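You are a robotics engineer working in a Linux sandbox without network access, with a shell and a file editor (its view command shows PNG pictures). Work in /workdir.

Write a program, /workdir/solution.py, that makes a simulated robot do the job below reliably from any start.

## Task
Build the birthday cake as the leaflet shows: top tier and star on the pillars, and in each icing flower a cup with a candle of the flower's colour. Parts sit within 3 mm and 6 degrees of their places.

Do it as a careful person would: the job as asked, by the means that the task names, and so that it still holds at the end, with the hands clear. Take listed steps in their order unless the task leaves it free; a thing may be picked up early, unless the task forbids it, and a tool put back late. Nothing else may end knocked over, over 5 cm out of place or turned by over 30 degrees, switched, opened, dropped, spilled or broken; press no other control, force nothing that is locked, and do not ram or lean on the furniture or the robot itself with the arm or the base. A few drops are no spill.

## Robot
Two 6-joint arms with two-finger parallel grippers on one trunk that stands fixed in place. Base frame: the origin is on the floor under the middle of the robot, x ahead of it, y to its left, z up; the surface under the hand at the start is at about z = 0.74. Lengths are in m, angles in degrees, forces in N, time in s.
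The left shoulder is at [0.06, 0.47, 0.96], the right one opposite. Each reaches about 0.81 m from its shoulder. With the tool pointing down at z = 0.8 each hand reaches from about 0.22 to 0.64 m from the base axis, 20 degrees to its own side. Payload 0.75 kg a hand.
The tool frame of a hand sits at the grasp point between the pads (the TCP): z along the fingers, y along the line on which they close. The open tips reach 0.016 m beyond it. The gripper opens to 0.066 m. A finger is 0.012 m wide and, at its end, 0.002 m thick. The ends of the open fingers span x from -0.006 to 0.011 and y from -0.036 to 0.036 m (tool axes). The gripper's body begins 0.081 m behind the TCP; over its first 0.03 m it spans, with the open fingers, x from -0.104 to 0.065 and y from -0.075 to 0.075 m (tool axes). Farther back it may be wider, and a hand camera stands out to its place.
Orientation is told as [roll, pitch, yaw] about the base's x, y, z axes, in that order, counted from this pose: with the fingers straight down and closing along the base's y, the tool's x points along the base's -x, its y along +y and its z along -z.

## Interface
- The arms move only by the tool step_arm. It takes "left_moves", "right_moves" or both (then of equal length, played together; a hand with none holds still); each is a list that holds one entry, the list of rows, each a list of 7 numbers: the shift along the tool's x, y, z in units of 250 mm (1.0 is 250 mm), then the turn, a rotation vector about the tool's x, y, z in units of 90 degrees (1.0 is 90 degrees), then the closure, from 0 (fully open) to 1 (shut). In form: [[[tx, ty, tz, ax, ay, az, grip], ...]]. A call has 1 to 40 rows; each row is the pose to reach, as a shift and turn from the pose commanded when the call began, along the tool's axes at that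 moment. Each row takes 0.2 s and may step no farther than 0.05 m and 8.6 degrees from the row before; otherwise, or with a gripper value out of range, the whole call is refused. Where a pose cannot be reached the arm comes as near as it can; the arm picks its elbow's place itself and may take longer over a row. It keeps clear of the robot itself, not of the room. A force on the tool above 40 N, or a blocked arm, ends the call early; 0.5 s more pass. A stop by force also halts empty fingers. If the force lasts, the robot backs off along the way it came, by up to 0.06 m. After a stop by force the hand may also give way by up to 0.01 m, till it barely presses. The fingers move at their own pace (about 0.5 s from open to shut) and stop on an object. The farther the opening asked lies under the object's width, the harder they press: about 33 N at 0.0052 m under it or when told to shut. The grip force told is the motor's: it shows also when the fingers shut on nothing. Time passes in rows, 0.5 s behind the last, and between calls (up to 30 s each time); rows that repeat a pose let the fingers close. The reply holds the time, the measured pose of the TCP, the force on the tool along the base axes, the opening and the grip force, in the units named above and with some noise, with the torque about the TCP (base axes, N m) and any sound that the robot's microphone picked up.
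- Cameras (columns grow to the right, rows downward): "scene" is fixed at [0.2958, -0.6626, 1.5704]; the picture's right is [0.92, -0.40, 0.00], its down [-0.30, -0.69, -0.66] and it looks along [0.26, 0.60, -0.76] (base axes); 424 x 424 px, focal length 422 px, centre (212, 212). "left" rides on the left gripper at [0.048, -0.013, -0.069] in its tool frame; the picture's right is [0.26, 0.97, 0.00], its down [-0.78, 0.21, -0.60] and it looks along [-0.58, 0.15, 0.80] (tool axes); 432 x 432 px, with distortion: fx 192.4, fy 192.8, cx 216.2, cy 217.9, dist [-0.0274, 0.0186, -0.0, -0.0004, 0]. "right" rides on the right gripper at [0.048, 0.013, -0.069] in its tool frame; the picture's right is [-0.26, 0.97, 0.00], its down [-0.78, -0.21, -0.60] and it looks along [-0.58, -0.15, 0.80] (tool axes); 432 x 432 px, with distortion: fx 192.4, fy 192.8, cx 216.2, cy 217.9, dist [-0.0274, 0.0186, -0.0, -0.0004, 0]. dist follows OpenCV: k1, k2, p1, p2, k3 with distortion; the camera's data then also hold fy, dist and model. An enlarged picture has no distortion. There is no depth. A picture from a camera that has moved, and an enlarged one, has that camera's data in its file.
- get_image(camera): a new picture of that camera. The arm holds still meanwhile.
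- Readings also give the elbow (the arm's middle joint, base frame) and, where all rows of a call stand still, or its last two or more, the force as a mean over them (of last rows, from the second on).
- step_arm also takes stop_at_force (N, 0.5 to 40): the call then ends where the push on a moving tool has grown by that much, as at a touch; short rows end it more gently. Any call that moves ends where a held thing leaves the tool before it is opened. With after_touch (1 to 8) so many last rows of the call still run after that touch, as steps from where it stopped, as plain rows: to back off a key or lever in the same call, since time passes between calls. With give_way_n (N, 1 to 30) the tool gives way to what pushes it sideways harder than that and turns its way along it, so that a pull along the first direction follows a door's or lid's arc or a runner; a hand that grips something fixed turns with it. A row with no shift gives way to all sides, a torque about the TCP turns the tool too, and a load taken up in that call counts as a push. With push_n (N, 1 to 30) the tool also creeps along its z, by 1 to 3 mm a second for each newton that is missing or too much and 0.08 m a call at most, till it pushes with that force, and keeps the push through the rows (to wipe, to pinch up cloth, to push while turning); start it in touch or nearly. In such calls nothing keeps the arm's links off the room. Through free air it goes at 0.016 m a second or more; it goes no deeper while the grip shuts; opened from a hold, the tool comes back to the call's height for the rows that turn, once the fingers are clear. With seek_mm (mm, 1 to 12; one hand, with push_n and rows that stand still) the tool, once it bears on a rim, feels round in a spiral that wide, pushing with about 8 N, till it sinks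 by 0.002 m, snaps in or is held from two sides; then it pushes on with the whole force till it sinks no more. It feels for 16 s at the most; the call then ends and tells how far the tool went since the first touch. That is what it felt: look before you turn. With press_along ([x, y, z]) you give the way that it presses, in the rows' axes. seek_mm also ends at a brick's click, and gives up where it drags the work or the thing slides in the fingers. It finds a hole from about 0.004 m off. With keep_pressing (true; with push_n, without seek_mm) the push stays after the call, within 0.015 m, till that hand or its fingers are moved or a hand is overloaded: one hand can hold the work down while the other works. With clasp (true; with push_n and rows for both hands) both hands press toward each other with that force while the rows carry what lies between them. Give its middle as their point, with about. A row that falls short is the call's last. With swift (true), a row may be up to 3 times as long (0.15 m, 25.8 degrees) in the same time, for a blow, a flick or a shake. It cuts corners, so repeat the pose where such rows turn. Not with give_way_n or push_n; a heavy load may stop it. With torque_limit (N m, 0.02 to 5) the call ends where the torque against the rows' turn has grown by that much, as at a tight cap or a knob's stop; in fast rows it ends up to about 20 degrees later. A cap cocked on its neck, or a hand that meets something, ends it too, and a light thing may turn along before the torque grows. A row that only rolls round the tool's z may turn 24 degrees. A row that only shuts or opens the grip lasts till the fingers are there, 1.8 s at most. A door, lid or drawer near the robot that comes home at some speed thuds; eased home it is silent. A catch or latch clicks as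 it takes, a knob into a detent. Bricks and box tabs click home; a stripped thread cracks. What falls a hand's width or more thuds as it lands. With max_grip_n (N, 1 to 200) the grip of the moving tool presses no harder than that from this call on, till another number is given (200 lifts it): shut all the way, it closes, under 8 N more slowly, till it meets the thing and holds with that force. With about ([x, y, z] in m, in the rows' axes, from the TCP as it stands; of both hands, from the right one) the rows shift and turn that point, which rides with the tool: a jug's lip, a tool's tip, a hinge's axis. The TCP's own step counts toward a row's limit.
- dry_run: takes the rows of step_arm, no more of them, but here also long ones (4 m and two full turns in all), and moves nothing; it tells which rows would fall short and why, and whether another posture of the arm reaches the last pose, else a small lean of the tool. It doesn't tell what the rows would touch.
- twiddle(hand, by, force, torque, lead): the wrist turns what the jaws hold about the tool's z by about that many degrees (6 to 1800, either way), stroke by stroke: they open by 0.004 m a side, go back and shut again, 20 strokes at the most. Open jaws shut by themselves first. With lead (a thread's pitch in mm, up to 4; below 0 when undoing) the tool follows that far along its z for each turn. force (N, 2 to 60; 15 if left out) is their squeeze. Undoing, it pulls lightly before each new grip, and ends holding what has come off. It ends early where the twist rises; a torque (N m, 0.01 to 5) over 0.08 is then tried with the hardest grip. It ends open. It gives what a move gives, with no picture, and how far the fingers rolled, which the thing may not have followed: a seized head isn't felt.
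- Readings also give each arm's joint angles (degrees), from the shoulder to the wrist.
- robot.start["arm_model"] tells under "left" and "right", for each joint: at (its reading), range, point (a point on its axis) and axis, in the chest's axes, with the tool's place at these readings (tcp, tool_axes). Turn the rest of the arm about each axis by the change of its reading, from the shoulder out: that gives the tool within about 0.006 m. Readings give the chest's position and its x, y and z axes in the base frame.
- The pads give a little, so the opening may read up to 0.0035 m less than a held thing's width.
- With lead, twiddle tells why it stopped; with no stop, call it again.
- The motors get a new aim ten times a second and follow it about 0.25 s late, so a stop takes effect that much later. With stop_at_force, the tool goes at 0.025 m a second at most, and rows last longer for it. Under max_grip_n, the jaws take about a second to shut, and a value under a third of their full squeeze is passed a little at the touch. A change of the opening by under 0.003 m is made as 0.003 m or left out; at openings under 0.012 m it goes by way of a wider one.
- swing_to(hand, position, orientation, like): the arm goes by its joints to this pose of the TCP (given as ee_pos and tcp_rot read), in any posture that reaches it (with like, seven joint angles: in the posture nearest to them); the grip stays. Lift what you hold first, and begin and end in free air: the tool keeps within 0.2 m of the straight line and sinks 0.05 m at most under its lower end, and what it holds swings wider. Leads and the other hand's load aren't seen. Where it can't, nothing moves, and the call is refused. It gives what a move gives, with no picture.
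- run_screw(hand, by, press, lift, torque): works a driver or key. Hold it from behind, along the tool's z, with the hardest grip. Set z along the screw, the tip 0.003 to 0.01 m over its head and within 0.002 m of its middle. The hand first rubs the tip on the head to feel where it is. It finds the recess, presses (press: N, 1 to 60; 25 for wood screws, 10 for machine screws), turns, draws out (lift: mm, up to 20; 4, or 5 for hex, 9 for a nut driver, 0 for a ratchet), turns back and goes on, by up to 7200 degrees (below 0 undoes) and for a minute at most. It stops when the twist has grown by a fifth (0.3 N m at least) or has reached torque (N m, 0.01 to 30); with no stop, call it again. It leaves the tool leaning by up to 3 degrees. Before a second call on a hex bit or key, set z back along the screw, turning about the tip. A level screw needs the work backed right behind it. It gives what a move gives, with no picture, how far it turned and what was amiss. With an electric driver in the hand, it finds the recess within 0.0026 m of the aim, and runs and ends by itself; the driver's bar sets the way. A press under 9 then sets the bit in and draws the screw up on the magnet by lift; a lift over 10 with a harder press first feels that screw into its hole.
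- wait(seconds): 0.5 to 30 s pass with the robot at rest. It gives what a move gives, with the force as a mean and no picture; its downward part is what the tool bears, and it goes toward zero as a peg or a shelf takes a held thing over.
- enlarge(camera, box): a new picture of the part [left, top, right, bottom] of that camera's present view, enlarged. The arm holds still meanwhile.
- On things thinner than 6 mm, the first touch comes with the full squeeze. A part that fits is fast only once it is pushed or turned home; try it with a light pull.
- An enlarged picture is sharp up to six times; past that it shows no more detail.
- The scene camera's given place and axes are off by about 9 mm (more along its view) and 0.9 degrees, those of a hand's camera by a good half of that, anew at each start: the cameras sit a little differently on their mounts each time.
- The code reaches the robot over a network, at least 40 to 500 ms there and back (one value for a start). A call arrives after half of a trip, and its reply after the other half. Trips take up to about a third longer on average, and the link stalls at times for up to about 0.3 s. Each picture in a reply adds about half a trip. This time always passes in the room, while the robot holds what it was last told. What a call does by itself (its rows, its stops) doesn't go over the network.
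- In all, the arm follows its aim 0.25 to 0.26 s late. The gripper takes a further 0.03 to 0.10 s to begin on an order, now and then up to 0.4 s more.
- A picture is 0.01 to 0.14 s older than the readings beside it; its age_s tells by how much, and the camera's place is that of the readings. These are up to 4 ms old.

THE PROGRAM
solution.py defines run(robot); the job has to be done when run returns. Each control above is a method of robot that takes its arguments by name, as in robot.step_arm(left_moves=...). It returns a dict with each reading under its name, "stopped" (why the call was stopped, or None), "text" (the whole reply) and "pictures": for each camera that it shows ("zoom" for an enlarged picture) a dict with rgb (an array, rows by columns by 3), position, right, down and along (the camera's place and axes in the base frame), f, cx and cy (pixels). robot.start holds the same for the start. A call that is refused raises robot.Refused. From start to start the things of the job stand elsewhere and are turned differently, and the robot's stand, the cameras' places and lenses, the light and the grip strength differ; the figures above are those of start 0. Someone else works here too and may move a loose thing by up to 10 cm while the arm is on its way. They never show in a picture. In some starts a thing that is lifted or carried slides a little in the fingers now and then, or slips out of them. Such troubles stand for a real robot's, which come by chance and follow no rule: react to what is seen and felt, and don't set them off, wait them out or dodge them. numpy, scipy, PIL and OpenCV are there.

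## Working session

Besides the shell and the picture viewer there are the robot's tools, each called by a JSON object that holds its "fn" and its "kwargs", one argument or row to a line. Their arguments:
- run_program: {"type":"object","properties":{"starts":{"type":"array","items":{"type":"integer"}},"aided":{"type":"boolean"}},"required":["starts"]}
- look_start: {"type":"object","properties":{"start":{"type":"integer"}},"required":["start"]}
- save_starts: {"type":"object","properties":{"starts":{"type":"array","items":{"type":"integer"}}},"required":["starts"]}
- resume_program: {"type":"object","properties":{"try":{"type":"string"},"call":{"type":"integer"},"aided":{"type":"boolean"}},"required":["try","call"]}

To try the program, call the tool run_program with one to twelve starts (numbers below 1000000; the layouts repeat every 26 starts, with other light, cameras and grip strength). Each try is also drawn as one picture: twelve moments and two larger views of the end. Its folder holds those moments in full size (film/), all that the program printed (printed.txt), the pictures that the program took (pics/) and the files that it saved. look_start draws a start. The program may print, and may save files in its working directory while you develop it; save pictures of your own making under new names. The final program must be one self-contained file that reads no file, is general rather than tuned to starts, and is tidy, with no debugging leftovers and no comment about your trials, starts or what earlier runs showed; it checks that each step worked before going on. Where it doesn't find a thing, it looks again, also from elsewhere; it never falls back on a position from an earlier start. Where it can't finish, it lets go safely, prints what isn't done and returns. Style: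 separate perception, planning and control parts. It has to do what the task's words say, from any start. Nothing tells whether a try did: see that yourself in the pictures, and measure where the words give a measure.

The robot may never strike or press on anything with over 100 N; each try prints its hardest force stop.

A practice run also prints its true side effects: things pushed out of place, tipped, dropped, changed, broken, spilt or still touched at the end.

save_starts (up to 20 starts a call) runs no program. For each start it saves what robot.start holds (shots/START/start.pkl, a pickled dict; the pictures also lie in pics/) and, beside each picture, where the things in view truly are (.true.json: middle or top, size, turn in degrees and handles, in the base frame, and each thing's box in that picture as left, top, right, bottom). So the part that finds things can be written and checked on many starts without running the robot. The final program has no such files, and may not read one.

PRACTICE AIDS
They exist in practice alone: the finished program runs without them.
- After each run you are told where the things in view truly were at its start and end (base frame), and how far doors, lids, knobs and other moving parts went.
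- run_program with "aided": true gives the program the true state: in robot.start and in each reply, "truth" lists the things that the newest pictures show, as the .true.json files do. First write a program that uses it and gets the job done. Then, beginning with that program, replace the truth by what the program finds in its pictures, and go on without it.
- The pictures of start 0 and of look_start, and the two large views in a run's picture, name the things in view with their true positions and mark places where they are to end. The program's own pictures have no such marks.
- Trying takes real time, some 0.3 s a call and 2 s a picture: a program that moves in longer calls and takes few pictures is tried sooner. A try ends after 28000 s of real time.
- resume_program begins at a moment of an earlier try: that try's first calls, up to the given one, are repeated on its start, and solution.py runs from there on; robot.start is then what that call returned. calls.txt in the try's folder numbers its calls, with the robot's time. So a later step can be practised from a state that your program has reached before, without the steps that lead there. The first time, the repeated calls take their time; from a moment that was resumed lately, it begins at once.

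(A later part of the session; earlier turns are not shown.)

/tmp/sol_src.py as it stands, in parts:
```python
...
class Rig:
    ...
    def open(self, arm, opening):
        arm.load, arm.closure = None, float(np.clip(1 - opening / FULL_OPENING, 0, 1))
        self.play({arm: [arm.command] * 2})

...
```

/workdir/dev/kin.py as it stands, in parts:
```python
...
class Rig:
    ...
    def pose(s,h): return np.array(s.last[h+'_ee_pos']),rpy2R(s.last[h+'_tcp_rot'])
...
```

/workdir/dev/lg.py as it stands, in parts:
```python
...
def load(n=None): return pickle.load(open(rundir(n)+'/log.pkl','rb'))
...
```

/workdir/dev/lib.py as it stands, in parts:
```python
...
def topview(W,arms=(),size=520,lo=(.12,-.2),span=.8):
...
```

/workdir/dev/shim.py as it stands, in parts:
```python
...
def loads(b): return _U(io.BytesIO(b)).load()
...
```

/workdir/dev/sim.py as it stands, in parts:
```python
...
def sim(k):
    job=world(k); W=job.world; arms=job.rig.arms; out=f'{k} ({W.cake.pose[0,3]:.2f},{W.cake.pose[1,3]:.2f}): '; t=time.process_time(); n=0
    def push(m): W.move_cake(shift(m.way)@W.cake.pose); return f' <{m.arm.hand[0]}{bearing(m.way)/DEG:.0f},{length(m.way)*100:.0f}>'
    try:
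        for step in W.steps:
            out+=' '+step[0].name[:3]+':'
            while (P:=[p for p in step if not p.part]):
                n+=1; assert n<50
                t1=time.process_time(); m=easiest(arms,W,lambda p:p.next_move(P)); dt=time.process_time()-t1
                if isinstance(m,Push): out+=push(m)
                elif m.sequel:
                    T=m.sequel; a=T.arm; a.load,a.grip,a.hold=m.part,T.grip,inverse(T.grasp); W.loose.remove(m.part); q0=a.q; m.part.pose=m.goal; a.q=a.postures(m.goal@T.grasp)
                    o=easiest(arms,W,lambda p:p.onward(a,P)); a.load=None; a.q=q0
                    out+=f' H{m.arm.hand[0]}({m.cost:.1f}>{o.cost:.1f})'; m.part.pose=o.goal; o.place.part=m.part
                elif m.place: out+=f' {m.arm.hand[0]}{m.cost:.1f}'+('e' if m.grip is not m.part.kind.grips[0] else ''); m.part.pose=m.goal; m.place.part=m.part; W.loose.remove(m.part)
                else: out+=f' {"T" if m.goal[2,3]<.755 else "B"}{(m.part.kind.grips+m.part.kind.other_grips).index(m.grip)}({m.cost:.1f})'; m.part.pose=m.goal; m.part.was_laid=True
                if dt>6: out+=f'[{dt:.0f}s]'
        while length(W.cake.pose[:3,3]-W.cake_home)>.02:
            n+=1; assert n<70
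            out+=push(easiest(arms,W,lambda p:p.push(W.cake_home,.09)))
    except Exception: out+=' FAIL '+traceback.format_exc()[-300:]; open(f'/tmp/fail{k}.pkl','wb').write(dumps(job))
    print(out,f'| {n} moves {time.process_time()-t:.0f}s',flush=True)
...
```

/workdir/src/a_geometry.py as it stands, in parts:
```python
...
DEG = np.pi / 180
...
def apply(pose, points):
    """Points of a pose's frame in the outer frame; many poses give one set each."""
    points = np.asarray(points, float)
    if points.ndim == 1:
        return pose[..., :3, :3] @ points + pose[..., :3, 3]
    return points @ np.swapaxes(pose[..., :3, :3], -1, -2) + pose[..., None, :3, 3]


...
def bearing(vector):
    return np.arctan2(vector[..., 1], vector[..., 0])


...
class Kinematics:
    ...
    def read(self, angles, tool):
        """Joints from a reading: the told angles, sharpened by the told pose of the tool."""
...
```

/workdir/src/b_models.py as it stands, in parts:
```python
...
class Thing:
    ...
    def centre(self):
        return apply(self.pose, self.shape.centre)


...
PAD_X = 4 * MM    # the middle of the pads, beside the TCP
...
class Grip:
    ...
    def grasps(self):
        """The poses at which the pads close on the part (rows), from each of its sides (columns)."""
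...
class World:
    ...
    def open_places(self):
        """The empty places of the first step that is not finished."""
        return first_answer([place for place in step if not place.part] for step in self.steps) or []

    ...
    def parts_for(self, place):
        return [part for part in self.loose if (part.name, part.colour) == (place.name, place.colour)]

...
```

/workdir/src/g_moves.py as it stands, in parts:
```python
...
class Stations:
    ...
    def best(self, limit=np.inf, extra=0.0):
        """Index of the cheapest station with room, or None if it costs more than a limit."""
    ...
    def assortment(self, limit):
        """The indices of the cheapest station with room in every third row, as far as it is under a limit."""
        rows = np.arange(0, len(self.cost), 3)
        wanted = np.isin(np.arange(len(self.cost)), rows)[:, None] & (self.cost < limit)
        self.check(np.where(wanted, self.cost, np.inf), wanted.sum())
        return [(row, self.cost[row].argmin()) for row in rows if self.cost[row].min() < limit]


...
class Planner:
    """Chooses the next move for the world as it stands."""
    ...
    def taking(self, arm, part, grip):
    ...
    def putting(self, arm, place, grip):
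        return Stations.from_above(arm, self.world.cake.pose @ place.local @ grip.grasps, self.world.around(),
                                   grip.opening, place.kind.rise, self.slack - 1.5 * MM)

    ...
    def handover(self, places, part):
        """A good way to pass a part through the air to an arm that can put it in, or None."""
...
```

```bash
cd /workdir; cat src/c_fitting.py; cat dev/lib.py; cat dev/t23.py
```

```text
# ======================================================================================
# Perception: pictures, and fitting models to their edges
# ======================================================================================

class View:
    """A picture, freed of distortion, with the true pose of its camera."""

    def __init__(self, picture, pose, station=None, occluders=()):
        self.pose, self.station, self.occluders = pose, station, list(occluders)
        self.lens = np.array([[picture["f"], 0, picture["cx"] - 0.5],
                              [0, picture.get("fy", picture["f"]), picture["cy"] - 0.5], [0, 0, 1]])
        self.focal, self.rgb = picture["f"], np.ascontiguousarray(picture["rgb"])
        if picture.get("dist") is not None:
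            self.rgb = cv2.undistort(self.rgb, self.lens, np.asarray(picture["dist"], float))
        self.size = np.array(self.rgb.shape[1::-1])
        self.smooth = cv2.GaussianBlur(self.rgb.astype(np.float32), (0, 0), 0.9)

    @property
    def eye(self):
        return self.pose[:3, 3]

    def project(self, points):
        local = (points - self.eye) @ self.pose[:3, :3]
        return local[..., :2] / np.maximum(local[..., 2:], 1e-3) * np.diag(self.lens)[:2] + self.lens[:2, 2]

    def slopes(self, points):
        """Change of the pixel of each point with its position (2 x 3 for each)."""
        local = (points - self.eye) @ self.pose[:3, :3]
        right, down, along = self.pose[:3, :3].T
        depth = np.maximum(local[:, 2:], 1e-3)
        rows = [right - along * local[:, :1] / depth, down - along * local[:, 1:2] / depth]
        return np.stack(rows, 1) * self.focal / depth[:, None]

    def scale(self, point):
        """Pixels to the metre at a point."""
        return self.focal / max((point - self.eye) @ self.pose[:3, 2], 1e-2)

    def contains(self, pixels, margin=2):
        return ((pixels >= margin) & (pixels <= self.size - 1 - margin)).all(-1)

    def lookup(self, image, pixels):
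        """Values of an image at pixels (rows x columns x 2); zero outside."""
        pixels = np.clip(pixels, -9, 9999).astype(np.float32)
        return cv2.remap(image, pixels[..., 0], pixels[..., 1], cv2.INTER_LINEAR)

    def covered_by(self, things):
        """Mask of the pixels within the outlines of things."""
        mask = np.zeros(self.rgb.shape[:2], np.uint8)
        for thing in things:
            points = apply(thing.pose, thing.shape.corners)
            points = points[(points - self.eye) @ self.pose[:3, 2] > 5 * MM]
            if len(points) > 2:
                cv2.fillConvexPoly(mask, cv2.convexHull(self.project(points).astype(np.int32)), 1)
        return cv2.dilate(mask, np.ones((7, 7), np.uint8)) > 0

    def edge_field(self):
        """Thin edges of the picture, each as its strength times (cos, sin) of twice its normal."""
        light = self.smooth.mean(2, keepdims=True) + 12
        gx, gy = (contrast(cv2.Sobel(self.smooth, cv2.CV_32F, dx, 1 - dx, scale=1 / 8), light)
                  for dx in (1, 0))
        doubled = np.dstack([(gx * gx - gy * gy).sum(2), 2 * (gx * gy).sum(2)])
        steepness, normal = np.sqrt(length(doubled)), bearing(doubled) / 2
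        step = np.dstack([np.cos(normal), np.sin(normal)])
        grid = np.dstack(np.meshgrid(*map(np.arange, self.size)))
        ahead, behind = (self.lookup(steepness, grid + s * step) for s in (1, -1))
        crest = (steepness >= ahead) & (steepness > behind)
        return (unit(doubled) * (crest * edge_strength(steepness))[..., None]).astype(np.float32)


def contrast(change, light):
    """A change of colour relative to the light there; hue counts more than brightness."""
    grey = change.mean(-1, keepdims=True)
    return (2.5 * change - 1.9 * grey) / light


def edge_strength(steepness):
    return steepness ** 2 / (steepness ** 2 + 0.03 ** 2)


RAY_STEPS = np.geomspace(0.7 * MM, 0.16, 44)


def visible_edges(thing, view, scenery):
    """Edge points of a thing that a view should show, with their pixels and normals there."""
    points, along = thing.shape.edges(apply(inverse(thing.pose), view.eye))
    points, along = apply(thing.pose, points), along @ thing.pose[:3, :3].T
    pixels = view.project(points)
    keep = view.contains(pixels) & (points[:, 2] > TABLE_Z - 2 * MM)
    points, along, pixels = points[keep], along[keep], pixels[keep]
    steps = np.minimum(RAY_STEPS, 0.8 * length(view.eye - points)[:, None])
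    rays = points[:, None] + unit(view.eye - points)[:, None] * steps[..., None]
    keep = clearance([thing], rays, 0.0).min(1) > -0.15 * MM
    others = [t for t in [*scenery, *view.occluders] if t is not thing]
    keep[keep] = clearance(others, rays[keep], 0.0).min(1) > -0.6 * MM
    points, along, pixels = points[keep], along[keep], pixels[keep]
    slopes = view.slopes(points)
    direction = (slopes @ along[..., None])[..., 0]
    weights = np.clip(length(direction) * length(view.eye - points) / view.focal, 0, 1)
    normals = unit(direction)[:, ::-1] * [1, -1]
    return points, pixels, normals, slopes, weights


def edges_across(view, pixels, normals, reach):
    """Offsets and strengths of the picture's edges along the normal through each pixel."""
    offsets = np.arange(-reach - 2, reach + 3)
    line = pixels[:, None] + normals[:, None] * offsets[:, None]
    side = 1.2 * (normals[:, ::-1] * [1, -1])[:, None]
    colours = sum(view.lookup(view.smooth, line + s * side) for s in (-1, 0, 1)) / 3
    light = cv2.blur(colours.mean(2), (5, 1), borderType=cv2.BORDER_REPLICATE)[:, 1:-1] + 12
    change = length(contrast(colours[:, 2:] - colours[:, :-2], 2.0))
    before, here, after = change[:, :-2], change[:, 1:-1], change[:, 2:]
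    crest = (here >= before) & (here > after) & view.contains(line[:, 2:-2], 4)
    fine = (after - before) / np.maximum(2 * (2 * here - before - after), 1e-6)
    return offsets[2:-2] + fine * crest, crest * edge_strength(here / light[:, 1:-1])


class Guess:
    """A thing whose pose is to be fitted, and how far it may plausibly lie from that pose."""

    def __init__(self, thing, position, angle, axes=np.eye(3), pivot=None):
        self.thing, self.expected = thing, thing.pose.copy()
        self.pivot = thing.shape.centre if pivot is None else apply(inverse(thing.pose), pivot)
        spread = np.r_[np.broadcast_to(position, 3) * MM, np.broadcast_to(angle, 3) * DEG]
        frame = np.kron(np.eye(2), axes)
        self.stiffness = frame @ np.diag(spread ** -2.0) @ frame.T
        self.score, self.seen, self.information = 0.0, 0, np.zeros((6, 6))

    def departure(self):
        at = shift(self.pivot)
        return difference(self.thing.pose @ at, self.expected @ at)


def refine(guesses, views, scenery, tolerance=1.2 * MM, drift=0.05 * DEG):
    """Moves the guessed things until their edges lie on the edges of the pictures.

    The camera of each station may turn by about the drift. A guess then holds the share of
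    its visible edge points that were met (score), their number (seen) and what they tell.
    """
    stations = list({view.station: None for view in views})
    first, size = 6 * len(guesses), 6 * len(guesses) + 3 * len(stations)
    given, turned = [view.pose for view in views], np.zeros((len(stations), 3))
    for width in tolerance * np.array([1.0, 0.6, 0.35, 0.15, 0.0]):
        blocks = []
        for (g, guess), view in itertools.product(enumerate(guesses), views):
            points, pixels, normals, slopes, weights = visible_edges(guess.thing, view, scenery)
            if len(points) < 5:
                continue
            scale = view.scale(points.mean(0))
            finest = max(0.7, 0.15 * MM * scale)
            spread = max(width * scale, finest)
            offsets, strengths = edges_across(view, pixels, normals, int(2.5 * spread) + 2)
            push = (normals[:, None] @ slopes)[:, 0]
            rows = np.zeros((len(points), size))
            pivot = apply(guess.thing.pose, guess.pivot)
            rows[:, 6 * g:6 * g + 6] = np.c_[push, np.cross(points - pivot, push)]
            s = first + 3 * stations.index(view.station)
            rows[:, s:s + 3] = -np.cross(points - view.eye, push)
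            blocks.append((g, rows, offsets, strengths, weights, spread, finest))
        prior = np.eye(size) / drift ** 2
        for g, guess in enumerate(guesses):
            prior[6 * g:6 * g + 6, 6 * g:6 * g + 6] = guess.stiffness
        away = np.concatenate([guess.departure() for guess in guesses] + [turned.ravel()])
        step = np.zeros(size)
        for _ in range(5):
            system, wanted, tally = np.zeros((size, size)), np.zeros(size), np.zeros((len(guesses), 2))
            for g, rows, offsets, strengths, weights, spread, finest in blocks:
                misses = offsets - (rows @ step)[:, None]
                pulls = strengths * np.exp(-0.5 * (misses / spread) ** 2)
                total = pulls.sum(1) + 1e-9
                trust = weights * total / (total + 0.15) / (2 * finest) ** 2
                system += rows.T @ (rows * trust[:, None])
                wanted += rows.T @ (trust * (pulls * offsets).sum(1) / total)
                met = (strengths * (np.abs(misses) < 1.6 * finest)).max(1)
                tally[g] += weights @ np.minimum(met / 0.35, 1), weights.sum()
            step = np.linalg.solve(system + prior, wanted - prior @ away)
        turned += step[first:].reshape(-1, 3)
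        for g, guess in enumerate(guesses):
            own = slice(6 * g, 6 * g + 6)
            guess.thing.pose = nudged(guess.thing.pose, step[own], apply(guess.thing.pose, guess.pivot))
            guess.score, guess.seen = tally[g, 0] / (tally[g, 1] + 5), tally[g, 1]
            guess.information = system[own, own]
        for view, pose in zip(views, given):
            view.pose = nudged(pose, np.r_[0, 0, 0, turned[stations.index(view.station)]])
    for view, pose in zip(views, given):
        view.pose = pose


def best_matches(shape, poses, offsets, views, scenery, blur, count=3):
    """The poses, each shifted by one of the offsets, whose edges best overlay the pictures."""
    fields = []
    for view in views:
        width = max(1.0, blur * view.scale(apply(poses[0], shape.centre)))
        fields.append(cv2.GaussianBlur(view.edge_field(), (0, 0), width) * width * 2.5)
    found = []
    for pose in poses:
        votes, total = np.zeros(len(offsets)), 5.0
        for view, field in zip(views, fields):
            _, pixels, normals, slopes, weights = visible_edges(Thing("", shape, pose), view, scenery)
            some = slice(None, None, 1 + len(pixels) // 130)
            if len(pixels):
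                moved = pixels[some, None] + np.swapaxes(slopes[some] @ offsets.T, 1, 2)
                angle = 2 * bearing(normals[some])
                facing = np.c_[np.cos(angle), np.sin(angle)]
                overlay = np.minimum((view.lookup(field, moved) * facing[:, None]).sum(2), 0.8)
                votes += weights[some] @ overlay * some.step
                total += weights.sum()
        found.append((votes.max() / total, shift(offsets[votes.argmax()]) @ pose))
    return [pose for _, pose in sorted(found, key=lambda f: -f[0])[:count]]
import glob,sys,types,numpy as np,cv2,pickle,time
np.set_printoptions(precision=4,suppress=True,linewidth=200)
def source(): return ''.join(open(f).read() for f in sorted(glob.glob('/workdir/src/[a-z]_*.py')))
S=types.ModuleType('sol'); sys.modules['sol']=S
open('/tmp/sol_src.py','w').write(source())
exec(compile(source(),'/tmp/sol_src.py','exec'),S.__dict__)
globals().update({k:v for k,v in S.__dict__.items() if not k.startswith('__')})
from lg import load,picof,sheet,plot,rundir
def campose(p): return make_pose(Rotation.from_matrix(np.array([p['right'],p['down'],p['along']]).T).as_matrix(),p['position'])
def overlay(view,things,scenery=(),k=2,col=(0,255,0)):
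    im=cv2.resize(view.rgb,None,fx=k,fy=k,interpolation=cv2.INTER_CUBIC)
    for t in things:
        for u in visible_edges(t,view,scenery)[1]: cv2.circle(im,tuple(np.rint(((u+.5)*k-.5)*16).astype(int).tolist()),14,col,-1,cv2.LINE_AA,4)
    return im
exec(compile(open('/workdir/dev/shim.py').read(),'shim','exec'),S.__dict__); loads=S.loads; dumps=S.dumps
def rdir(n,s=None): return sorted(glob.glob(f'/workdir/runs/{n:03d}_start{"*" if s is None else s}'))[-1]
def rec(d): r=pickle.load(open(d+'/rec.pkl','rb')); r['dir']=d; return r
import functools,os
@functools.lru_cache(None)
def _files(d): return sorted((f for f in glob.glob(d+'/pics/*.png') if not os.path.basename(f).startswith('000_')),key=lambda f:int(os.path.basename(f).split('_')[0]))
def png(d,n,cam=None): return np.ascontiguousarray(cv2.imread(_files(d)[n-1] if n else f'{d}/pics/000_{cam}.png')[...,::-1])
def marks(r,tag): return [loads(b) for n,t,b in r['marks'] if t==tag]
def revive(v,d,n):
    if hasattr(v,'middle'):
        p=dict(rgb=png(d,n),f=v.focal[0],fy=v.focal[1],cx=v.middle[0]+.5,cy=v.middle[1]+.5,dist=v.distortion if v.distortion.any() else None)
        return View(p,v.pose,v.station,v.occluders)
def alltruth(r):
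    out=[]
    for l in [r['start']]+[l.get('reply',{}) for l in r['log']]:
        for t in l.get('truth',[]) or []:
            if not any(o['name']==t['name'] and np.linalg.norm(np.subtract(o['centre'],t['centre']))<.004 for o in out): out.append(t)
    return out
def truthframe(job,T):
    c=[t for t in T if 'iced' in t['name']][0]; P=job.world.cake.pose; yaw=yaw_of(P)+wrap(c['yaw']*DEG-yaw_of(P),np.pi)
    return P@inverse(planar(*c['centre'][:2],CAKE_TOP,yaw))
def surveys():
    for d in [rdir(11)]+sorted(glob.glob('/workdir/runs/012_*')):
        r=rec(d); job=marks(r,'calibrated')[0]; M=marks(r,'survey')
        yield r,job,[revive(v,d,n-1) for v,z,n in M],[revive(z,d,n) for v,z,n in M]
def unslim(v,d):
    v.rgb=png(d,v.n); v.smooth=cv2.GaussianBlur(v.rgb.astype(np.float32),(0,0),0.9); return v
def bright(im,g=.7): return ((im/255.)**g*255).astype(np.uint8)
def worlds():
    out={}
    for d in sorted(glob.glob('/workdir/runs/0*')):
        if int(os.path.basename(d)[:3])>=17 and os.path.exists(d+'/rec.pkl'):
            f=f'/workdir/dev/worlds/{int(d.split("start")[1])%26}.pkl'
            if not os.path.exists(f):
                M=[b for n,t,b in rec(d)['marks'] if t=='surveyed']
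                if M and len(loads(M[0]).world.loose)==19: open(f,'wb').write(M[0])
    return sorted(int(os.path.basename(f)[:-4]) for f in glob.glob('/workdir/dev/worlds/*.pkl'))
def world(k):
    job=loads(open(f'/workdir/dev/worlds/{k}.pkl','rb').read()); W=job.world; N=World(); W.steps,W.places=N.steps,N.places; W.cake_home=W.cake.pose[:3,3].copy(); W.unseen=[]; W.failures=[]
    for a in job.rig.arms: a.grip=None
    for p in W.loose: p.was_laid=False
    return job
def topview(W,arms=(),size=520,lo=(.12,-.2),span=.8):
    im=np.full((size,size,3),235,np.uint8); k=size/span
    for t in sorted(W.things()+[t for a in arms for t in arm_things(a)[:3]],key=lambda t:t.centre[2]-(t.name in('board',))):
        if t.name=='shoulders': continue
        col=dict(board=(240,190,200),cake=(170,220,200),leaflet=(200,200,200),stand=(90,90,90),cup=(0,0,0) if t.pose[2,2]<.5 and t.pose[2,2]>-.5 else (200,0,0) if t.pose[2,2]<0 else (0,150,0),palm=(120,120,160)).get(t.name,(60,60,200))
        P=apply(t.pose,t.shape.corners)[:,:2]; px=np.c_[size-(P[:,1]-lo[1])*k,size-(P[:,0]-lo[0])*k]
        cv2.fillConvexPoly(im,cv2.convexHull((px*16).astype(np.int32)),col,cv2.LINE_AA,4)
    return im
from lib import *
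job=loads(open('/tmp/fail7.pkl','rb').read()); W=job.world; arms=job.rig.arms
P=W.open_places(); print([(str(p),(W.cake.pose@p.local)[:3,3]) for p in P], W.cake.pose[:3,3])
for c in W.named('cup'):
    if c in W.loose: print(c.pose)
for lim,sl in ((2.2,0),(3.5,1.5e-3),(7,3.5e-3)):
    pl=Planner(arms,W,lim,sl)
    for a in arms:
        st=pl.putting(a,P[0],KINDS['cup'].grips[0]); i=st.best(lim); print(lim,a.hand,i and st.cost[i], [w[1] for w in pl.wishes(a,P)])
    print(pl.direct(P,W.parts_for(P[0])), pl.push(WITHIN_REACH,.06))
cv2.imwrite('/workdir/pics/o.png',topview(W,lo=(.12,-.55),span=1.1,size=700)[...,::-1])
```

```bash
cd /workdir; cat src/d_finding.py
```

```text
# ======================================================================================
# Perception: finding things by their colours, and calibrating the arms on the cake
# ======================================================================================

def ramp(value, low, high):
    return np.clip((value - low) / (high - low), 0, 1)


def likeness(view, colour):
    """How much each pixel looks like a colour, from 0 to 1. A speck also stands out around it."""
    red, green, blue = np.moveaxis(np.log(view.smooth + 6), -1, 0)
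    red, blue, lit = red - green, blue - green, ramp(view.smooth.max(2), 30, 55)

    def standing_out(value):
        size = int(np.clip(0.035 * view.focal / (view.eye[2] - TABLE_Z), 9, 99)) | 1
        return cv2.morphologyEx(value, cv2.MORPH_TOPHAT, np.ones((size, size), np.uint8))

    from_white = np.hypot(red - 0.02, (blue + 0.12) * 0.7)
    looks = {
        "mint": lambda: ramp(-red, 0.0, 0.07) * ramp(blue, -0.5, -0.35) * ramp(-blue, -0.15, -0.05),
        "pink": lambda: ramp(red, 0.25, 0.4) * ramp(blue, -0.25, -0.12),
        "blue": lambda: ramp(blue, 0.05, 0.2) * ramp(-red, 0.05, 0.15),
        "yellow": lambda: ramp(-blue, 0.35, 0.6) * ramp(-red, -0.35, -0.25),
        "white": lambda: ramp(-from_white, -0.15, -0.07),
        "board": lambda: ramp(red + blue, -0.08, 0.06) * ramp(red, -0.05, 0.05),
        "wood": lambda: ramp(-blue, 0.2, 0.32) * ramp(red, 0.05, 0.14),
        "white speck": lambda: ramp(-from_white, -0.2, -0.1) * ramp(standing_out(-from_white), 0.04, 0.12),
        "pink speck": lambda: ramp(standing_out(red), 0.06, 0.22) * ramp(red + 1.5 * blue, 0.1, 0.3),
        "blue speck": lambda: ramp(standing_out(blue - red), 0.08, 0.28) * ramp(blue, -0.08, 0.06),
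        "yellow speck": lambda: ramp(standing_out(-blue), 0.12, 0.35) * ramp(-red, -0.5, -0.38),
        "gold speck": lambda: ramp(standing_out(-blue), 0.15, 0.4) * ramp(-blue, 0.55, 0.8),
    }
    return (lit * looks[colour]()).astype(np.float32)


class Mosaic:
    """Colours that several views agree on, in level layers over a part of the table."""

    def __init__(self, views, low, high, cell=2 * MM, ignored=()):
        self.views, self.low, self.cell = views, np.asarray(low, float)[:2], cell
        self.size = tuple(int(n) for n in (np.asarray(high)[:2] - self.low) / cell + 1)
        self.x, self.y = np.meshgrid(*(a + cell * np.arange(n) for a, n in zip(self.low, self.size)))
        self.clear = [np.float32(~view.covered_by(
            [t for t in view.occluders if t.name == "finger"] + list(ignored))) for view in views]
        self.likeness, self.layers = {}, {}

    def points(self, z):
        return np.dstack([self.x, self.y, np.full_like(self.x, z)])

    def layer(self, colour, z):
        level = int(round(z / self.cell))
        if colour not in self.likeness:
            self.likeness[colour] = [np.dstack([likeness(view, colour) * clear, clear])
                                     for view, clear in zip(self.views, self.clear)]
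        if (colour, level) not in self.layers:
            total = np.zeros(self.x.shape + (2,), np.float32)
            for view, image in zip(self.views, self.likeness[colour]):
                plane = np.array([X * self.cell, Y * self.cell, np.r_[self.low, level * self.cell] - view.eye])
                to_pixels = view.lens @ view.pose[:3, :3].T @ plane.T
                depth = np.float32((to_pixels[2, 0] * (self.x - self.low[0]) + to_pixels[2, 1]
                                    * (self.y - self.low[1])) / self.cell + to_pixels[2, 2])
                weight = (depth > 0.03) * (0.3 / np.maximum(depth, 0.25)) ** 2
                total += weight[..., None] * cv2.warpPerspective(
                    image, to_pixels, self.size, flags=cv2.INTER_LINEAR | cv2.WARP_INVERSE_MAP)
            self.layers[colour, level] = total[..., 0] / (total[..., 1] + 0.15)
        return self.layers[colour, level]

    def votes(self, spots, pose):
        """For a pose over each cell, the weighted sum of what its spots find.

        A spot is a colour, points in the pose's frame, and a weight for their mean.
        """
        votes = np.zeros(self.x.shape, np.float32)
        for colour, points, weight in spots:
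            for point in apply(pose, points):
                (x, y), (wide, high) = np.rint(point[:2] / self.cell).astype(int), self.size
                if abs(x) < wide and abs(y) < high:
                    source = self.layer(colour, point[2])[max(y, 0):high + min(y, 0), max(x, 0):wide + min(x, 0)]
                    votes[max(-y, 0):high - max(y, 0), max(-x, 0):wide - max(x, 0)] += source * (weight / len(points))
        return cv2.blur(votes, (3, 3))

    def footprint(self, things):
        """Mask of the cells under things."""
        mask = np.zeros(self.x.shape, np.uint8)
        for thing in things:
            cells = (apply(thing.pose, thing.shape.corners)[:, :2] - self.low) / self.cell
            cv2.fillConvexPoly(mask, cv2.convexHull(cells.astype(np.int32)), 1)
        return mask > 0

    def above_halo(self, votes, radius):
        """How far votes stand above those on a ring round them."""
        ring = np.rint(circle(radius / self.cell)[:-1:6, :2]).astype(int)
        pad = np.abs(ring).max()
        wide, (rows, columns) = np.pad(votes, pad, mode="edge"), votes.shape
        return votes - sum(wide[y:y + rows, x:x + columns] for x, y in ring + pad) * (1.3 / len(ring))

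    def peaks(self, poses, votes, count=1, apart=0.0):
        """The best placings of the poses by their votes, as (vote, pose), a distance apart."""
        best, which = np.full(self.x.shape, -1.0), np.zeros(self.x.shape, int)
        for index, own in enumerate(votes):
            which[own > best] = index
            best = np.maximum(best, own)
        found = []
        for _ in range(count):
            at = np.unravel_index(best.argmax(), best.shape)
            found.append((best[at], shift([self.x[at], self.y[at], 0]) @ poses[which[at]]))
            best[np.hypot(self.x - self.x[at], self.y - self.y[at]) <= apart] = -1
        return found

    def matches(self, spots, poses, count=1, apart=0.0):
        return self.peaks(poses, (self.votes(spots, pose) for pose in poses), count, apart)


def cake_by_colour(views, around, spread):
    """The level pose near a point at which the flowers best match the colours, with its vote."""
    mosaic = Mosaic(views, around[:2] - spread - 0.08, around[:2] + spread + 0.08, 3 * MM)
    petals = circle(9 * MM)[:-1:12]
    spots = [(colour, flower + petals, 0.11) for colour, flower in zip(FLOWER_COLOURS, FLOWERS)]
    spots.append(("mint", apply(turn(Z, 30 * DEG), FLOWERS), 0.34))
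    return mosaic.matches(spots, planar(0, 0, CAKE_TOP, np.arange(0, 180, 6) * DEG))[0]


def frame_of(half_x, half_y, z=0.0):
    """Points round a rectangle."""
    corners = np.array([[1, 1], [-1, 1], [-1, -1], [1, -1], [1, 1]]) * [half_x, half_y]
    return sampled(np.c_[corners, [z] * 5], 0.04)[0]


def settle_on_edges(thing, views, scenery, tolerances):
    """Fits a thing that stands level; returns the share of its edges that was met."""
    guess = Guess(thing, (20, 20, 0.5), (0.1, 0.1, 5))
    for tolerance in tolerances:
        refine([guess], views, scenery, tolerance)
    return guess.score


def find_fixtures(views, cake):
    """The two boards and the leaflet, as far as they show."""
    mosaic = Mosaic(views, (0.1, -0.8), (1.15, 0.8), 5 * MM, [cake])
    spots = [("board", frame_of(0.102, 0.132), 0.7), ("board", frame_of(0.05, 0.07), 0.3),
             ("board", frame_of(0.122, 0.152), -0.5)]
    found = [(vote, Thing("board", BOARD, pose)) for vote, pose in
             mosaic.matches(spots, planar(0, 0, BOARD_TOP, np.arange(0, 180, 3) * DEG), 2, 0.22)]

    def on_card(across, heights):
        y, z = combinations(across, heights)
        return np.c_[-0.0965 * (1 - z / 0.265), y, z]

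    heights = (0.01, 0.05, 0.1, 0.16)
    spots = [("white", on_card(np.linspace(-0.2, 0.2, 7), heights), 1.0),
             ("white", on_card((-0.222, 0.222), heights), -0.4),
             ("white", on_card(np.linspace(-0.2, 0.2, 7), [0.0]) - 0.012 * X, -0.4)]
    found += [(vote, Thing("leaflet", LEAFLET, pose)) for vote, pose in
              mosaic.matches(spots, planar(0, 0, TABLE_Z, np.arange(-60, 61, 3) * DEG))]
    things = [thing for vote, thing in found if vote > 0.3]
    return [thing for thing in things if settle_on_edges(thing, views, things + [cake], (8 * MM, 3 * MM)) > 0.25]


def candidates(views, world, name, colour, low, high, fallen=False):
    """Points at which the colours suggest a part that is not yet known, the likeliest first.

    Only a part that may have fallen is sought on the cake too, and in every stance.
    """
    kind, (look, shown) = KINDS[name], KINDS[name].look
    known = [t for t in world.things() if t.name not in ("board", "shoulders") + ("cake",) * fallen]
    mosaic = Mosaic(views, low, high, ignored=known)
    on_board, at_cake = mosaic.footprint(world.named("board")), mosaic.footprint([world.cake])
    stances = list(kind.stances) if fallen or name in ("cup", "plate", "tier") else []
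    ways = [(BOARD_TOP, stance, on_board) for stance in stances + [kind.in_hole] if stance is not None]
    ways += [(TABLE_Z, stance, ~on_board) for stance in stances]
    ways += [(CAKE_TOP, stance, at_cake) for stance in stances * fallen]
    poses, allowed = [], []
    for z, stance, where in ways:
        long = abs(stance[2, 2]) < 0.5 and np.ptp(shown[:, 2]) > 0.02
        centred = shift(-apply(stance, kind.middle) * [1, 1, 0]) @ stance
        for yaw in np.arange(0, 180, 15 if long else 180) * DEG:
            poses.append(planar(0, 0, z, yaw) @ centred)
            allowed.append(where)
    across = np.ptp(kind.shape.corners[:, 0])
    votes = (mosaic.above_halo(mosaic.votes([(look.format(colour), shown, 1.0)], pose), across + 8 * MM) * where
             for pose, where in zip(poses, allowed))
    return [(vote, apply(pose, kind.middle))
            for vote, pose in mosaic.peaks(poses, votes, 12, max(across, 0.016)) if vote > 0.04]


def colour_of(candle, views):
    """The colour of a candle's stripes."""
    points = apply(candle.pose, on_axis(*range(20, 55)))
    shares = [sum(view.lookup(likeness(view, f"{colour} speck"), view.project(points[None])).mean()
                  for view in views) for colour in FLOWER_COLOURS[:3]]
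    LOG('  colours', np.array(shares) * 10)
    return FLOWER_COLOURS[np.argmax(shares)]


def offset_grid(spread, step, axes=(X, Y)):
    ruler = np.arange(-spread, spread + step / 2, step)
    return np.stack(combinations(*[ruler] * len(axes)), -1) @ np.array(axes)


def resting_poses(world, kind, point):
    """The ways in which a part may rest with its middle over a point."""
    near = point + offset_grid(0.01, 0.01)
    on_board = clearance(world.named("board"), near * [1, 1, 0] + (BOARD_TOP - 0.005) * Z) < 0
    on_cake = length((near - world.cake.pose[:3, 3])[:, :2]) < 0.085
    surfaces = ([(BOARD_TOP, stance) for stance in [*kind.stances, kind.in_hole] if on_board.any()]
                + [(CAKE_TOP, stance) for stance in kind.stances if on_cake.any()]
                + [(TABLE_Z, stance) for stance in kind.stances if not (on_board | on_cake).all()])
    poses = []
    for z, stance in surfaces:
        if stance is not None:
            period = 360 if abs(stance[2, 2]) < 0.5 else 360 / kind.symmetry if kind.symmetry else 1
            middle = apply(stance, kind.middle) * [1, 1, 0]
            poses += list(planar(*point[:2], z, np.arange(0, period, 15) * DEG) @ shift(-middle) @ stance)
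    return np.array(poses)


def best_fit(guesses, views, scenery, head_start=0.0):
    """Refines rival guesses of one thing and returns the best; the first may have a head start."""
    for guess in guesses:
        refine([guess], views, scenery)
    return max(guesses, key=lambda guess: guess.score + head_start * (guess is guesses[0]))


def fit_part(name, poses, views, scenery, spread):
    """The best fit of a resting part that starts from any of the poses, shifted within a spread."""
    step = max(1.0 * MM, spread / 12)
    starts = best_matches(KINDS[name].shape, poses, offset_grid(spread, step), views, scenery, step, 4)
    return best_fit([Guess(Part(name, pose), (4, 4, 1.5), (2, 2, 15)) for pose in starts], views, scenery)


def fit_again(part, views, scenery):
    """The fit of a resting part at the pose that it had or, if that is poor, a clear one nearby."""
    guess = best_fit([Guess(Part(part.name, part.pose), (2, 2, 1.5), (1.5, 1.5, 4))], views, scenery)
    if guess.score < 0.8:
        turned = [nudged(part.pose, np.r_[0, 0, 0, angle * Z], part.centre) for angle in np.arange(-24, 25, 6) * DEG]
        nearby = fit_part(part.name, np.array(turned), views, scenery, 10 * MM)
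        if nearby.score > max(0.75, guess.score + 0.05):
            return nearby
    return guess


def fit_held(part, tool, views, scenery):
    """The best fit of a held part, which may have slid and swung between the pads."""
    pads, axes = apply(tool, PADS), tool[:3, :3]
    swung = [nudged(part.pose, np.r_[0, 0, 0, angle * axes[:, 1]], pads) for angle in np.arange(-42, 43, 6) * DEG]
    slides = offset_grid(12 * MM, 1.2 * MM, (axes[:, 0], axes[:, 2]))
    starts = [part.pose] + best_matches(part.shape, np.array(swung), slides, views, scenery, 1.2 * MM, 2)
    guesses = [Guess(Part(part.name, pose), (2, 0.7, 2), (1.5, 4, 1.5), axes, pads) for pose in starts]
    return best_fit(guesses, views, scenery, 0.04)


def facing_like(pose, earlier):
    """The cake looks the same after half a turn: the one of its two poses that is like an earlier one."""
    if earlier is not None and abs(wrap(yaw_of(pose) - yaw_of(earlier))) > np.pi / 2:
        return pose @ turn(Z, np.pi)
    return pose


def sight_cake(view, rough):
    """The cake as one picture shows it, with no trust in the camera's pose; None if unclear."""
    poses = rough @ turn(Z, np.array([-3, 0, 3]) * DEG)
    guesses = []
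    for pose in best_matches(CAKE, poses, offset_grid(8 * MM, 1.5 * MM), [view], [], 2 * MM, 2):
        guesses.append(Guess(Thing("cake", CAKE, pose), 20, 5, pivot=pose[:3, 3]))
        for tolerance in (4 * MM, 1.5 * MM):
            refine(guesses[-1:], [view], [], tolerance, drift=1e-6)
    best = max(guesses, key=lambda guess: guess.score)
    return best if best.score > 0.7 and best.seen > 130 else None


class Calibration:
    """Finds the errors of both arms from what their cameras see of the cake."""

    FLOOR = np.diag(np.repeat([0.1 * MM, 0.03 * DEG], 3) ** 2)

    def __init__(self, arms):
        self.arms, self.sightings, self.cakes = arms, [], []

    def add(self, arm, view, guess, moved):
        """Takes in a sighting; one of a cake that has moved counts as one of another cake."""
        if moved:
            self.cakes.append([*guess.thing.pose[:2, 3], yaw_of(guess.thing.pose)])
        doubt = np.linalg.inv(guess.information + guess.stiffness) + self.FLOOR
        self.sightings.append((arm, view.told, inverse(view.pose) @ guess.thing.pose,
                               np.linalg.cholesky(np.linalg.inv(doubt)).T, len(self.cakes) - 1))

    def solve(self):
        """Sets the arms' errors, and returns the cake's latest pose."""
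        groups = []
        for arm in self.arms:
            own = [s[1:] for s in self.sightings if s[0] is arm]
            if own:
                told, seen, weights, which = map(np.array, zip(*own))
                groups.append((arm.kinematics, arm.joints_at(told), seen, weights, which))

        def misfits(values):
            for arm, errors in zip(self.arms, values[:36].reshape(2, 18)):
                arm.kinematics.errors = errors * Kinematics.SPREAD
            x, y, yaw = values[36:].reshape(-1, 3).T
            cakes, out = planar(x, y, CAKE_TOP, yaw), [values[:36]]
            for kinematics, q, seen, weights, which in groups:
                off = difference(kinematics.tool(q) @ kinematics.eye() @ seen, cakes[which])
                off = (weights @ off[..., None])[..., 0]
                out.append((off / (1 + (off ** 2).mean(1, keepdims=True) / 9) ** 0.25).ravel())
            return np.concatenate(out)

        start = np.concatenate([arm.kinematics.errors / Kinematics.SPREAD for arm in self.arms] + self.cakes)
        values = least_squares(misfits, start, x_scale="jac", max_nfev=25).x
        misfits(values)
        self.cakes = list(values[36:].reshape(-1, 3))
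        return planar(*self.cakes[-1][:2], CAKE_TOP, self.cakes[-1][2])
```

```bash
cd /workdir/dev; cat > t26.py <<'E'
from lib import *
ims=[]
for k in (1,8,13,5):
    job=loads(open(f'/tmp/fail{k}.pkl','rb').read()); W=job.world; arms=job.rig.arms
    P=W.open_places(); print(k,[(str(p),(W.cake.pose@p.local)[:3,3].round(3)) for p in P], W.cake.pose[:3,3].round(3))
    parts=W.parts_for(P[0]); print('  parts',[p.centre.round(3) for p in parts])
    for lim,sl in ((2.2,0),(7,3.5e-3)):
        pl=Planner(arms,W,lim,sl); kind=P[0].kind
        for a in arms:
            print('  ',lim,a.hand,'put',[[ (i and round(st.cost[i],1), len(st.assortment(lim))) for g in kind.grips for st in [pl.putting(a,p,g)] for i in [st.best(lim)]] for p in P],
              'take',[[ (i and round(st.cost[i],1), len(st.assortment(lim))) for g in kind.grips+kind.other_grips for st in [pl.taking(a,p,g)] for i in [st.best(lim)]] for p in parts])
    ims.append(topview(W,lo=(.12,-.55),span=1.1,size=500))
cv2.imwrite('/workdir/pics/o.png',np.vstack([np.hstack(ims[:2]),np.hstack(ims[2:])])[...,::-1])
E
OMP_NUM_THREADS=1 python3 t26.py
```

```text
1 [('blue candle', array([ 0.441, -0.073,  0.825]))] [ 0.409 -0.016  0.822]
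  parts [array([0.594, 0.351, 0.776])]
   2.2 left put [[(None, 0), (None, 0)]] take [[(np.float64(0.1), 16), (np.float64(0.5), 9), (np.float64(0.1), 7)]]
   2.2 right put [[(np.float64(0.1), 23), (np.float64(0.1), 12)]] take [[(None, 0), (None, 0), (None, 0)]]
   7 left put [[(None, 0), (None, 0)]] take [[(np.float64(0.1), 17), (np.float64(0.5), 9), (np.float64(0.1), 7)]]
   7 right put [[(np.float64(0.1), 24), (np.float64(0.1), 12)]] take [[(None, 0), (None, 0), (None, 0)]]
8 [('yellow candle', array([ 0.444, -0.075,  0.825]))] [ 0.411 -0.018  0.822]
  parts [array([0.533, 0.19 , 0.776])]
   2.2 left put [[(None, 0), (None, 0)]] take [[(np.float64(0.1), 16), (np.float64(0.5), 8), (np.float64(0.1), 7)]]
   2.2 right put [[(np.float64(0.1), 23), (np.float64(0.1), 12)]] take [[(None, 0), (None, 0), (None, 0)]]
   7 left put [[(None, 0), (None, 0)]] take [[(np.float64(0.1), 16), (np.float64(0.5), 8), (np.float64(0.1), 7)]]
   7 right put [[(np.float64(0.1), 26), (np.float64(0.1), 12)]] take [[(None, 0), (None, 0), (None, 0)]]
13 [('pink candle', array([ 0.448, -0.075,  0.825]))] [ 0.408 -0.023  0.822]
  parts [array([0.593, 0.188, 0.776])]
   2.2 left put [[(None, 0), (None, 0)]] take [[(np.float64(0.1), 13), (np.float64(0.5), 7), (np.float64(0.1), 6)]]
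   2.2 right put [[(np.float64(0.1), 23), (np.float64(0.1), 13)]] take [[(None, 0), (None, 0), (None, 0)]]
   7 left put [[(None, 0), (None, 0)]] take [[(np.float64(0.1), 15), (np.float64(0.5), 7), (np.float64(0.1), 6)]]
   7 right put [[(np.float64(0.1), 25), (np.float64(0.1), 13)]] take [[(None, 0), (None, 0), (None, 0)]]
5 [('cup', array([ 0.479, -0.02 ,  0.822]))] [ 0.413 -0.023  0.822]
  parts [array([0.178, 0.332, 0.745])]
   2.2 left put [[(None, 0)]] take [[(None, 0), (None, 0), (None, 0), (None, 0), (None, 0)]]
   2.2 right put [[(None, 0)]] take [[(None, 0), (None, 0), (None, 0), (None, 0), (None, 0)]]
   7 left put [[(np.float64(1.0), 10)]] take [[(None, 0), (None, 0), (None, 0), (None, 0), (None, 0)]]
   7 right put [[(np.float64(1.0), 14)]] take [[(None, 0), (None, 0), (None, 0), (None, 0), (None, 0)]]
```

View /workdir/pics/o.png

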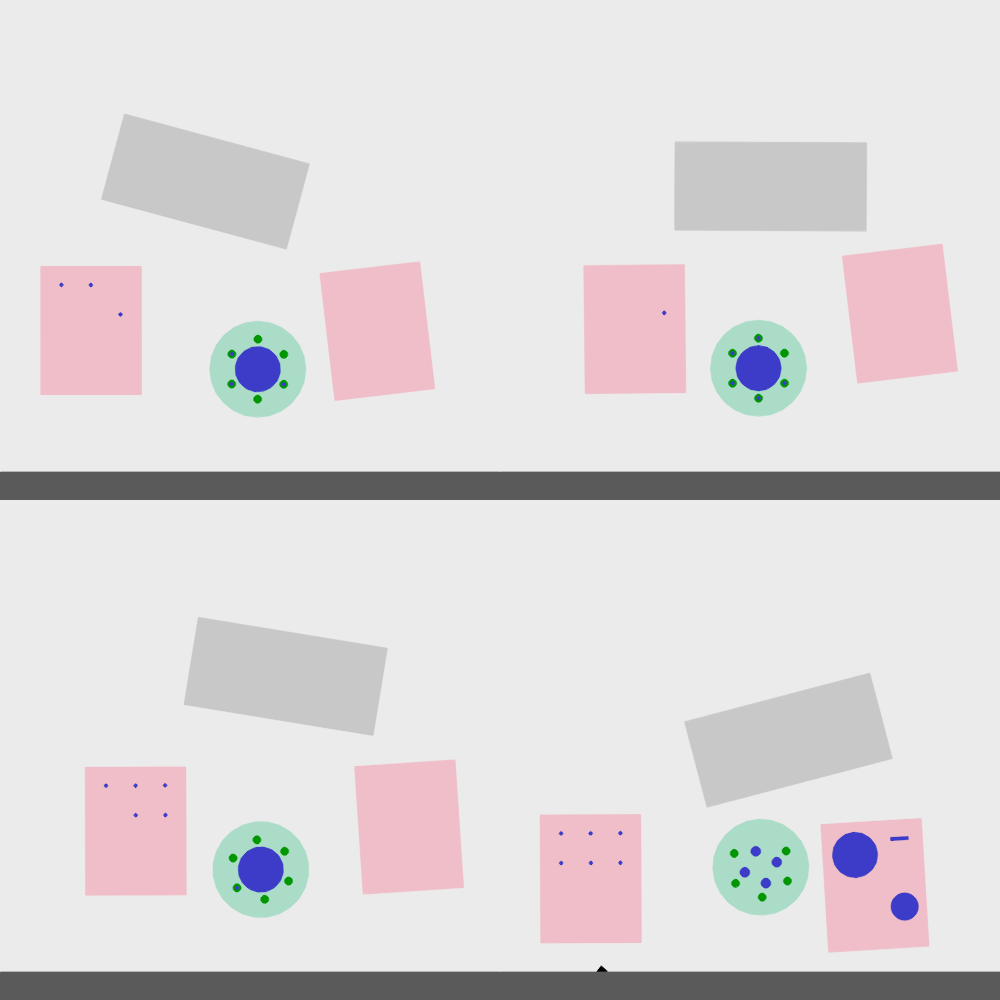

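```bash
cd /workdir/dev; cat > t27.py <<'E'
from lib import *
job=loads(open(f'/tmp/fail1.pkl','rb').read()); W=job.world; arms=job.rig.arms
P=W.open_places(); part=W.parts_for(P[0])[0]; kind=part.kind
pl=Planner(arms,W,2.2,0); giver,taker=arms
def desc(g): return f'tilt {np.degrees(np.arccos(-g[2,2])):.0f} xup {g[2,0]:.2f} h {apply(g,[PAD_X,0,.01])[2]*1000:.0f} side {bearing(g[:3,2])/DEG:.0f}'
for wanted in kind.grips:
    put=pl.putting(taker,P[0],wanted); print('put',[(desc(wanted.grasps[i]),round(put.cost[i],1)) for i in put.assortment(2.2)])
for grip in kind.other_grips:
    tk=pl.taking(giver,part,grip); print('take',[(desc(grip.grasps[i]),round(tk.cost[i],1)) for i in tk.assortment(2.2)])
m0=Planner.meeting
def meeting(s,o):
    r=m0(s,o); print(o.cost,desc(o.grasp),'|',desc(o.sequel.grasp),r is not None); return r
Planner.meeting=meeting
print(pl.handover(P,part))
E
OMP_NUM_THREADS=1 python3 t27.py; ls ../shots | head -40; python3 - <<'E'
import json,glob
for s in (5,31):
  for f in glob.glob(f'/workdir/shots/{s}/pics/*scene*.true.json'):
    for t in json.load(open(f)):
        if isinstance(t,dict) and 'cup' in t['name']: print(s,t['name'],t['centre'])
E
```

```text
put [('tilt 75 xup 0.97 h 38 side 70', np.float64(0.1)), ('tilt 60 xup 0.87 h 38 side 70', np.float64(0.1)), ('tilt 45 xup 0.71 h 37 side 70', np.float64(0.1)), ('tilt 30 xup 0.50 h 37 side 60', np.float64(0.1)), ('tilt 15 xup 0.26 h 37 side 60', np.float64(0.1)), ('tilt 15 xup -0.26 h 37 side 50', np.float64(0.1)), ('tilt 30 xup -0.50 h 37 side 60', np.float64(0.1)), ('tilt 45 xup -0.71 h 37 side 70', np.float64(0.1)), ('tilt 60 xup -0.87 h 38 side 70', np.float64(0.1)), ('tilt 75 xup -0.97 h 38 side 70', np.float64(0.1)), ('tilt 90 xup -1.00 h 38 side 60', np.float64(0.2)), ('tilt 75 xup 0.97 h 46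 side 70', np.float64(0.1)), ('tilt 60 xup 0.87 h 46 side 70', np.float64(0.1)), ('tilt 45 xup 0.71 h 45 side 70', np.float64(0.1)), ('tilt 30 xup 0.50 h 45 side 60', np.float64(0.1)), ('tilt 15 xup 0.26 h 45 side 30', np.float64(0.1)), ('tilt 0 xup 0.00 h 45 side 0', np.float64(0.4)), ('tilt 15 xup -0.26 h 45 side 40', np.float64(0.1)), ('tilt 30 xup -0.50 h 45 side 60', np.float64(0.1)), ('tilt 45 xup -0.71 h 45 side 70', np.float64(0.1)), ('tilt 60 xup -0.87 h 46 side 70', np.float64(0.1)), ('tilt 75 xup -0.97 h 46 side 70', np.float64(0.1)), ('tilt 90 xup -1.00 h 46 side 60', np.float64(0.2))]
put [('tilt 75 xup 0.97 h 47 side 70', np.float64(0.1)), ('tilt 60 xup 0.87 h 48 side 70', np.float64(0.1)), ('tilt 45 xup 0.71 h 49 side 70', np.float64(0.1)), ('tilt 30 xup 0.50 h 49 side 60', np.float64(0.1)), ('tilt 15 xup 0.26 h 50 side 10', np.float64(0.1)), ('tilt 0 xup 0.00 h 50 side 0', np.float64(0.1)), ('tilt 15 xup -0.26 h 50 side 20', np.float64(0.1)), ('tilt 30 xup -0.50 h 49 side 60', np.float64(0.1)), ('tilt 45 xup -0.71 h 49 side 70', np.float64(0.1)), ('tilt 60 xup -0.87 h 48 side 70', np.float64(0.1)), ('tilt 75 xup -0.97 h 47 side 70', np.float64(0.1)), ('tilt 90 xup -1.00 h 46 side 60', np.float64(0.2))]
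take [('tilt 45 xup 0.71 h 27 side -70', np.float64(0.2)), ('tilt 30 xup 0.50 h 27 side -110', np.float64(0.2)), ('tilt 15 xup 0.26 h 27 side -120', np.float64(0.1)), ('tilt 0 xup 0.00 h 27 side 0', np.float64(0.1)), ('tilt 15 xup -0.26 h 27 side -120', np.float64(0.2)), ('tilt 30 xup -0.50 h 27 side -110', np.float64(0.2)), ('tilt 45 xup -0.71 h 27 side 80', np.float64(0.3))]
None
0
1
10
11
12
13
14
15
16
17
18
19
2
20
21
22
23
24
25
3
4
5
6
7
8
9
```

```bash
cd /workdir; ls shots/5 shots/5/pics runs/018_start31; python3 - <<'E'
import json,glob
import numpy as np
for s in range(26):
  out={}
  for f in glob.glob(f'/workdir/shots/{s}/**/*.true.json',recursive=True):
    d=json.load(open(f)); d=d if isinstance(d,list) else d.get('things',d)
    for t in d:
        if 'cup' in t['name']: out[tuple(np.round(t['centre'],3).tolist())]=1
  print(s,len(out),[c for c in out if c[2]<.76])
E
grep -a -i "examined cup" runs/018_start31/full.txt runs/018_start31/printed.txt | head -20
```

```text
shots/5:
pics
start.pkl

shots/5/pics:
000_left.json
000_left.png
000_left.true.json
000_right.json
000_right.png
000_right.true.json
000_scene.json
000_scene.png
000_scene.true.json
0 4 [(0.376, 0.154, 0.747), (0.605, 0.09, 0.755), (0.631, 0.363, 0.759), (0.425, 0.39, 0.747)]
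1 5 [(0.361, 0.169, 0.747), (0.419, 0.209, 0.747), (0.54, 0.159, 0.747), (0.338, 0.345, 0.747), (0.33, 0.391, 0.747)]
2 4 [(0.528, 0.133, 0.747), (0.392, 0.369, 0.747), (0.412, 0.128, 0.747), (0.287, 0.195, 0.747)]
3 5 [(0.285, 0.338, 0.747), (0.345, 0.3, 0.759), (0.655, 0.241, 0.747), (0.49, 0.165, 0.747), (0.381, 0.469, 0.755)]
4 4 [(0.346, 0.255, 0.755), (0.378, 0.044, 0.747), (0.712, 0.262, 0.747), (0.509, 0.33, 0.747)]
5 4 [(0.615, 0.409, 0.747), (0.221, 0.505, 0.747), (0.356, 0.472, 0.747), (0.553, 0.308, 0.747)]
6 4 [(0.592, 0.126, 0.747), (0.279, 0.135, 0.747), (0.278, 0.188, 0.747), (0.441, 0.027, 0.755)]
7 4 [(0.456, 0.37, 0.747), (0.39, 0.128, 0.747), (0.386, 0.338, 0.747), (0.705, 0.183, 0.747)]
8 4 [(0.395, 0.25, 0.759), (0.664, 0.276, 0.747), (0.324, 0.157, 0.747), (0.478, 0.117, 0.747)]
9 5 [(0.436, 0.124, 0.747), (0.413, 0.139, 0.755), (0.407, 0.289, 0.755), (0.56, 0.25, 0.759), (0.391, 0.282, 0.747)]
10 4 [(0.257, 0.233, 0.747), (0.602, 0.176, 0.747), (0.291, 0.135, 0.747), (0.625, 0.148, 0.747)]
11 4 [(0.274, 0.17, 0.747), (0.283, 0.269, 0.747), (0.286, 0.207, 0.747), (0.483, 0.369, 0.747)]
12 4 [(0.721, 0.393, 0.747), (0.537, 0.416, 0.747), (0.341, 0.397, 0.755), (0.357, 0.21, 0.755)]
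13 4 [(0.514, 0.083, 0.755), (0.401, 0.37, 0.747), (0.395, 0.098, 0.747), (0.46, 0.315, 0.759)]
14 5 [(0.607, 0.246, 0.747), (0.271, 0.128, 0.747), (0.251, 0.192, 0.755), (0.357, 0.029, 0.755), (0.396, 0.083, 0.747)]
15 4 [(0.407, 0.107, 0.747), (0.345, 0.25, 0.759), (0.617, 0.199, 0.747), (0.601, 0.372, 0.747)]
16 4 [(0.562, 0.017, 0.747), (0.244, 0.173, 0.755), (0.609, 0.286, 0.747), (0.339, 0.358, 0.747)]
17 4 [(0.51, 0.084, 0.759), (0.445, 0.15, 0.759), (0.384, 0.132, 0.747), (0.35, 0.255, 0.755)]
18 4 [(0.658, 0.361, 0.747), (0.281, 0.307, 0.747), (0.595, 0.293, 0.747), (0.604, 0.268, 0.747)]
19 5 [(0.244, 0.091, 0.747), (0.518, 0.083, 0.747), (0.59, 0.265, 0.755), (0.425, 0.019, 0.747), (0.581, 0.144, 0.747)]
20 4 [(0.707, 0.239, 0.747), (0.453, 0.447, 0.747), (0.612, 0.448, 0.747), (0.379, 0.238, 0.747)]
21 4 [(0.237, 0.399, 0.747), (0.43, 0.433, 0.747), (0.446, 0.131, 0.747), (0.236, 0.183, 0.747)]
22 4 [(0.299, 0.282, 0.755), (0.323, 0.216, 0.747), (0.328, 0.432, 0.747), (0.332, 0.365, 0.747)]
23 4 [(0.685, 0.367, 0.747), (0.437, 0.407, 0.747), (0.366, 0.263, 0.747)]
24 4 [(0.604, 0.173, 0.747), (0.287, 0.151, 0.747), (0.324, 0.372, 0.747), (0.345, 0.185, 0.759)]
25 5 [(0.28, 0.223, 0.747), (0.345, 0.25, 0.759), (0.602, 0.285, 0.747), (0.41, 0.315, 0.759), (0.595, 0.152, 0.747)]ls: cannot access 'runs/018_start31': No such file or directory
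grep: runs/018_start31/full.txt: No such file or directory
grep: runs/018_start31/printed.txt: No such file or directory
```

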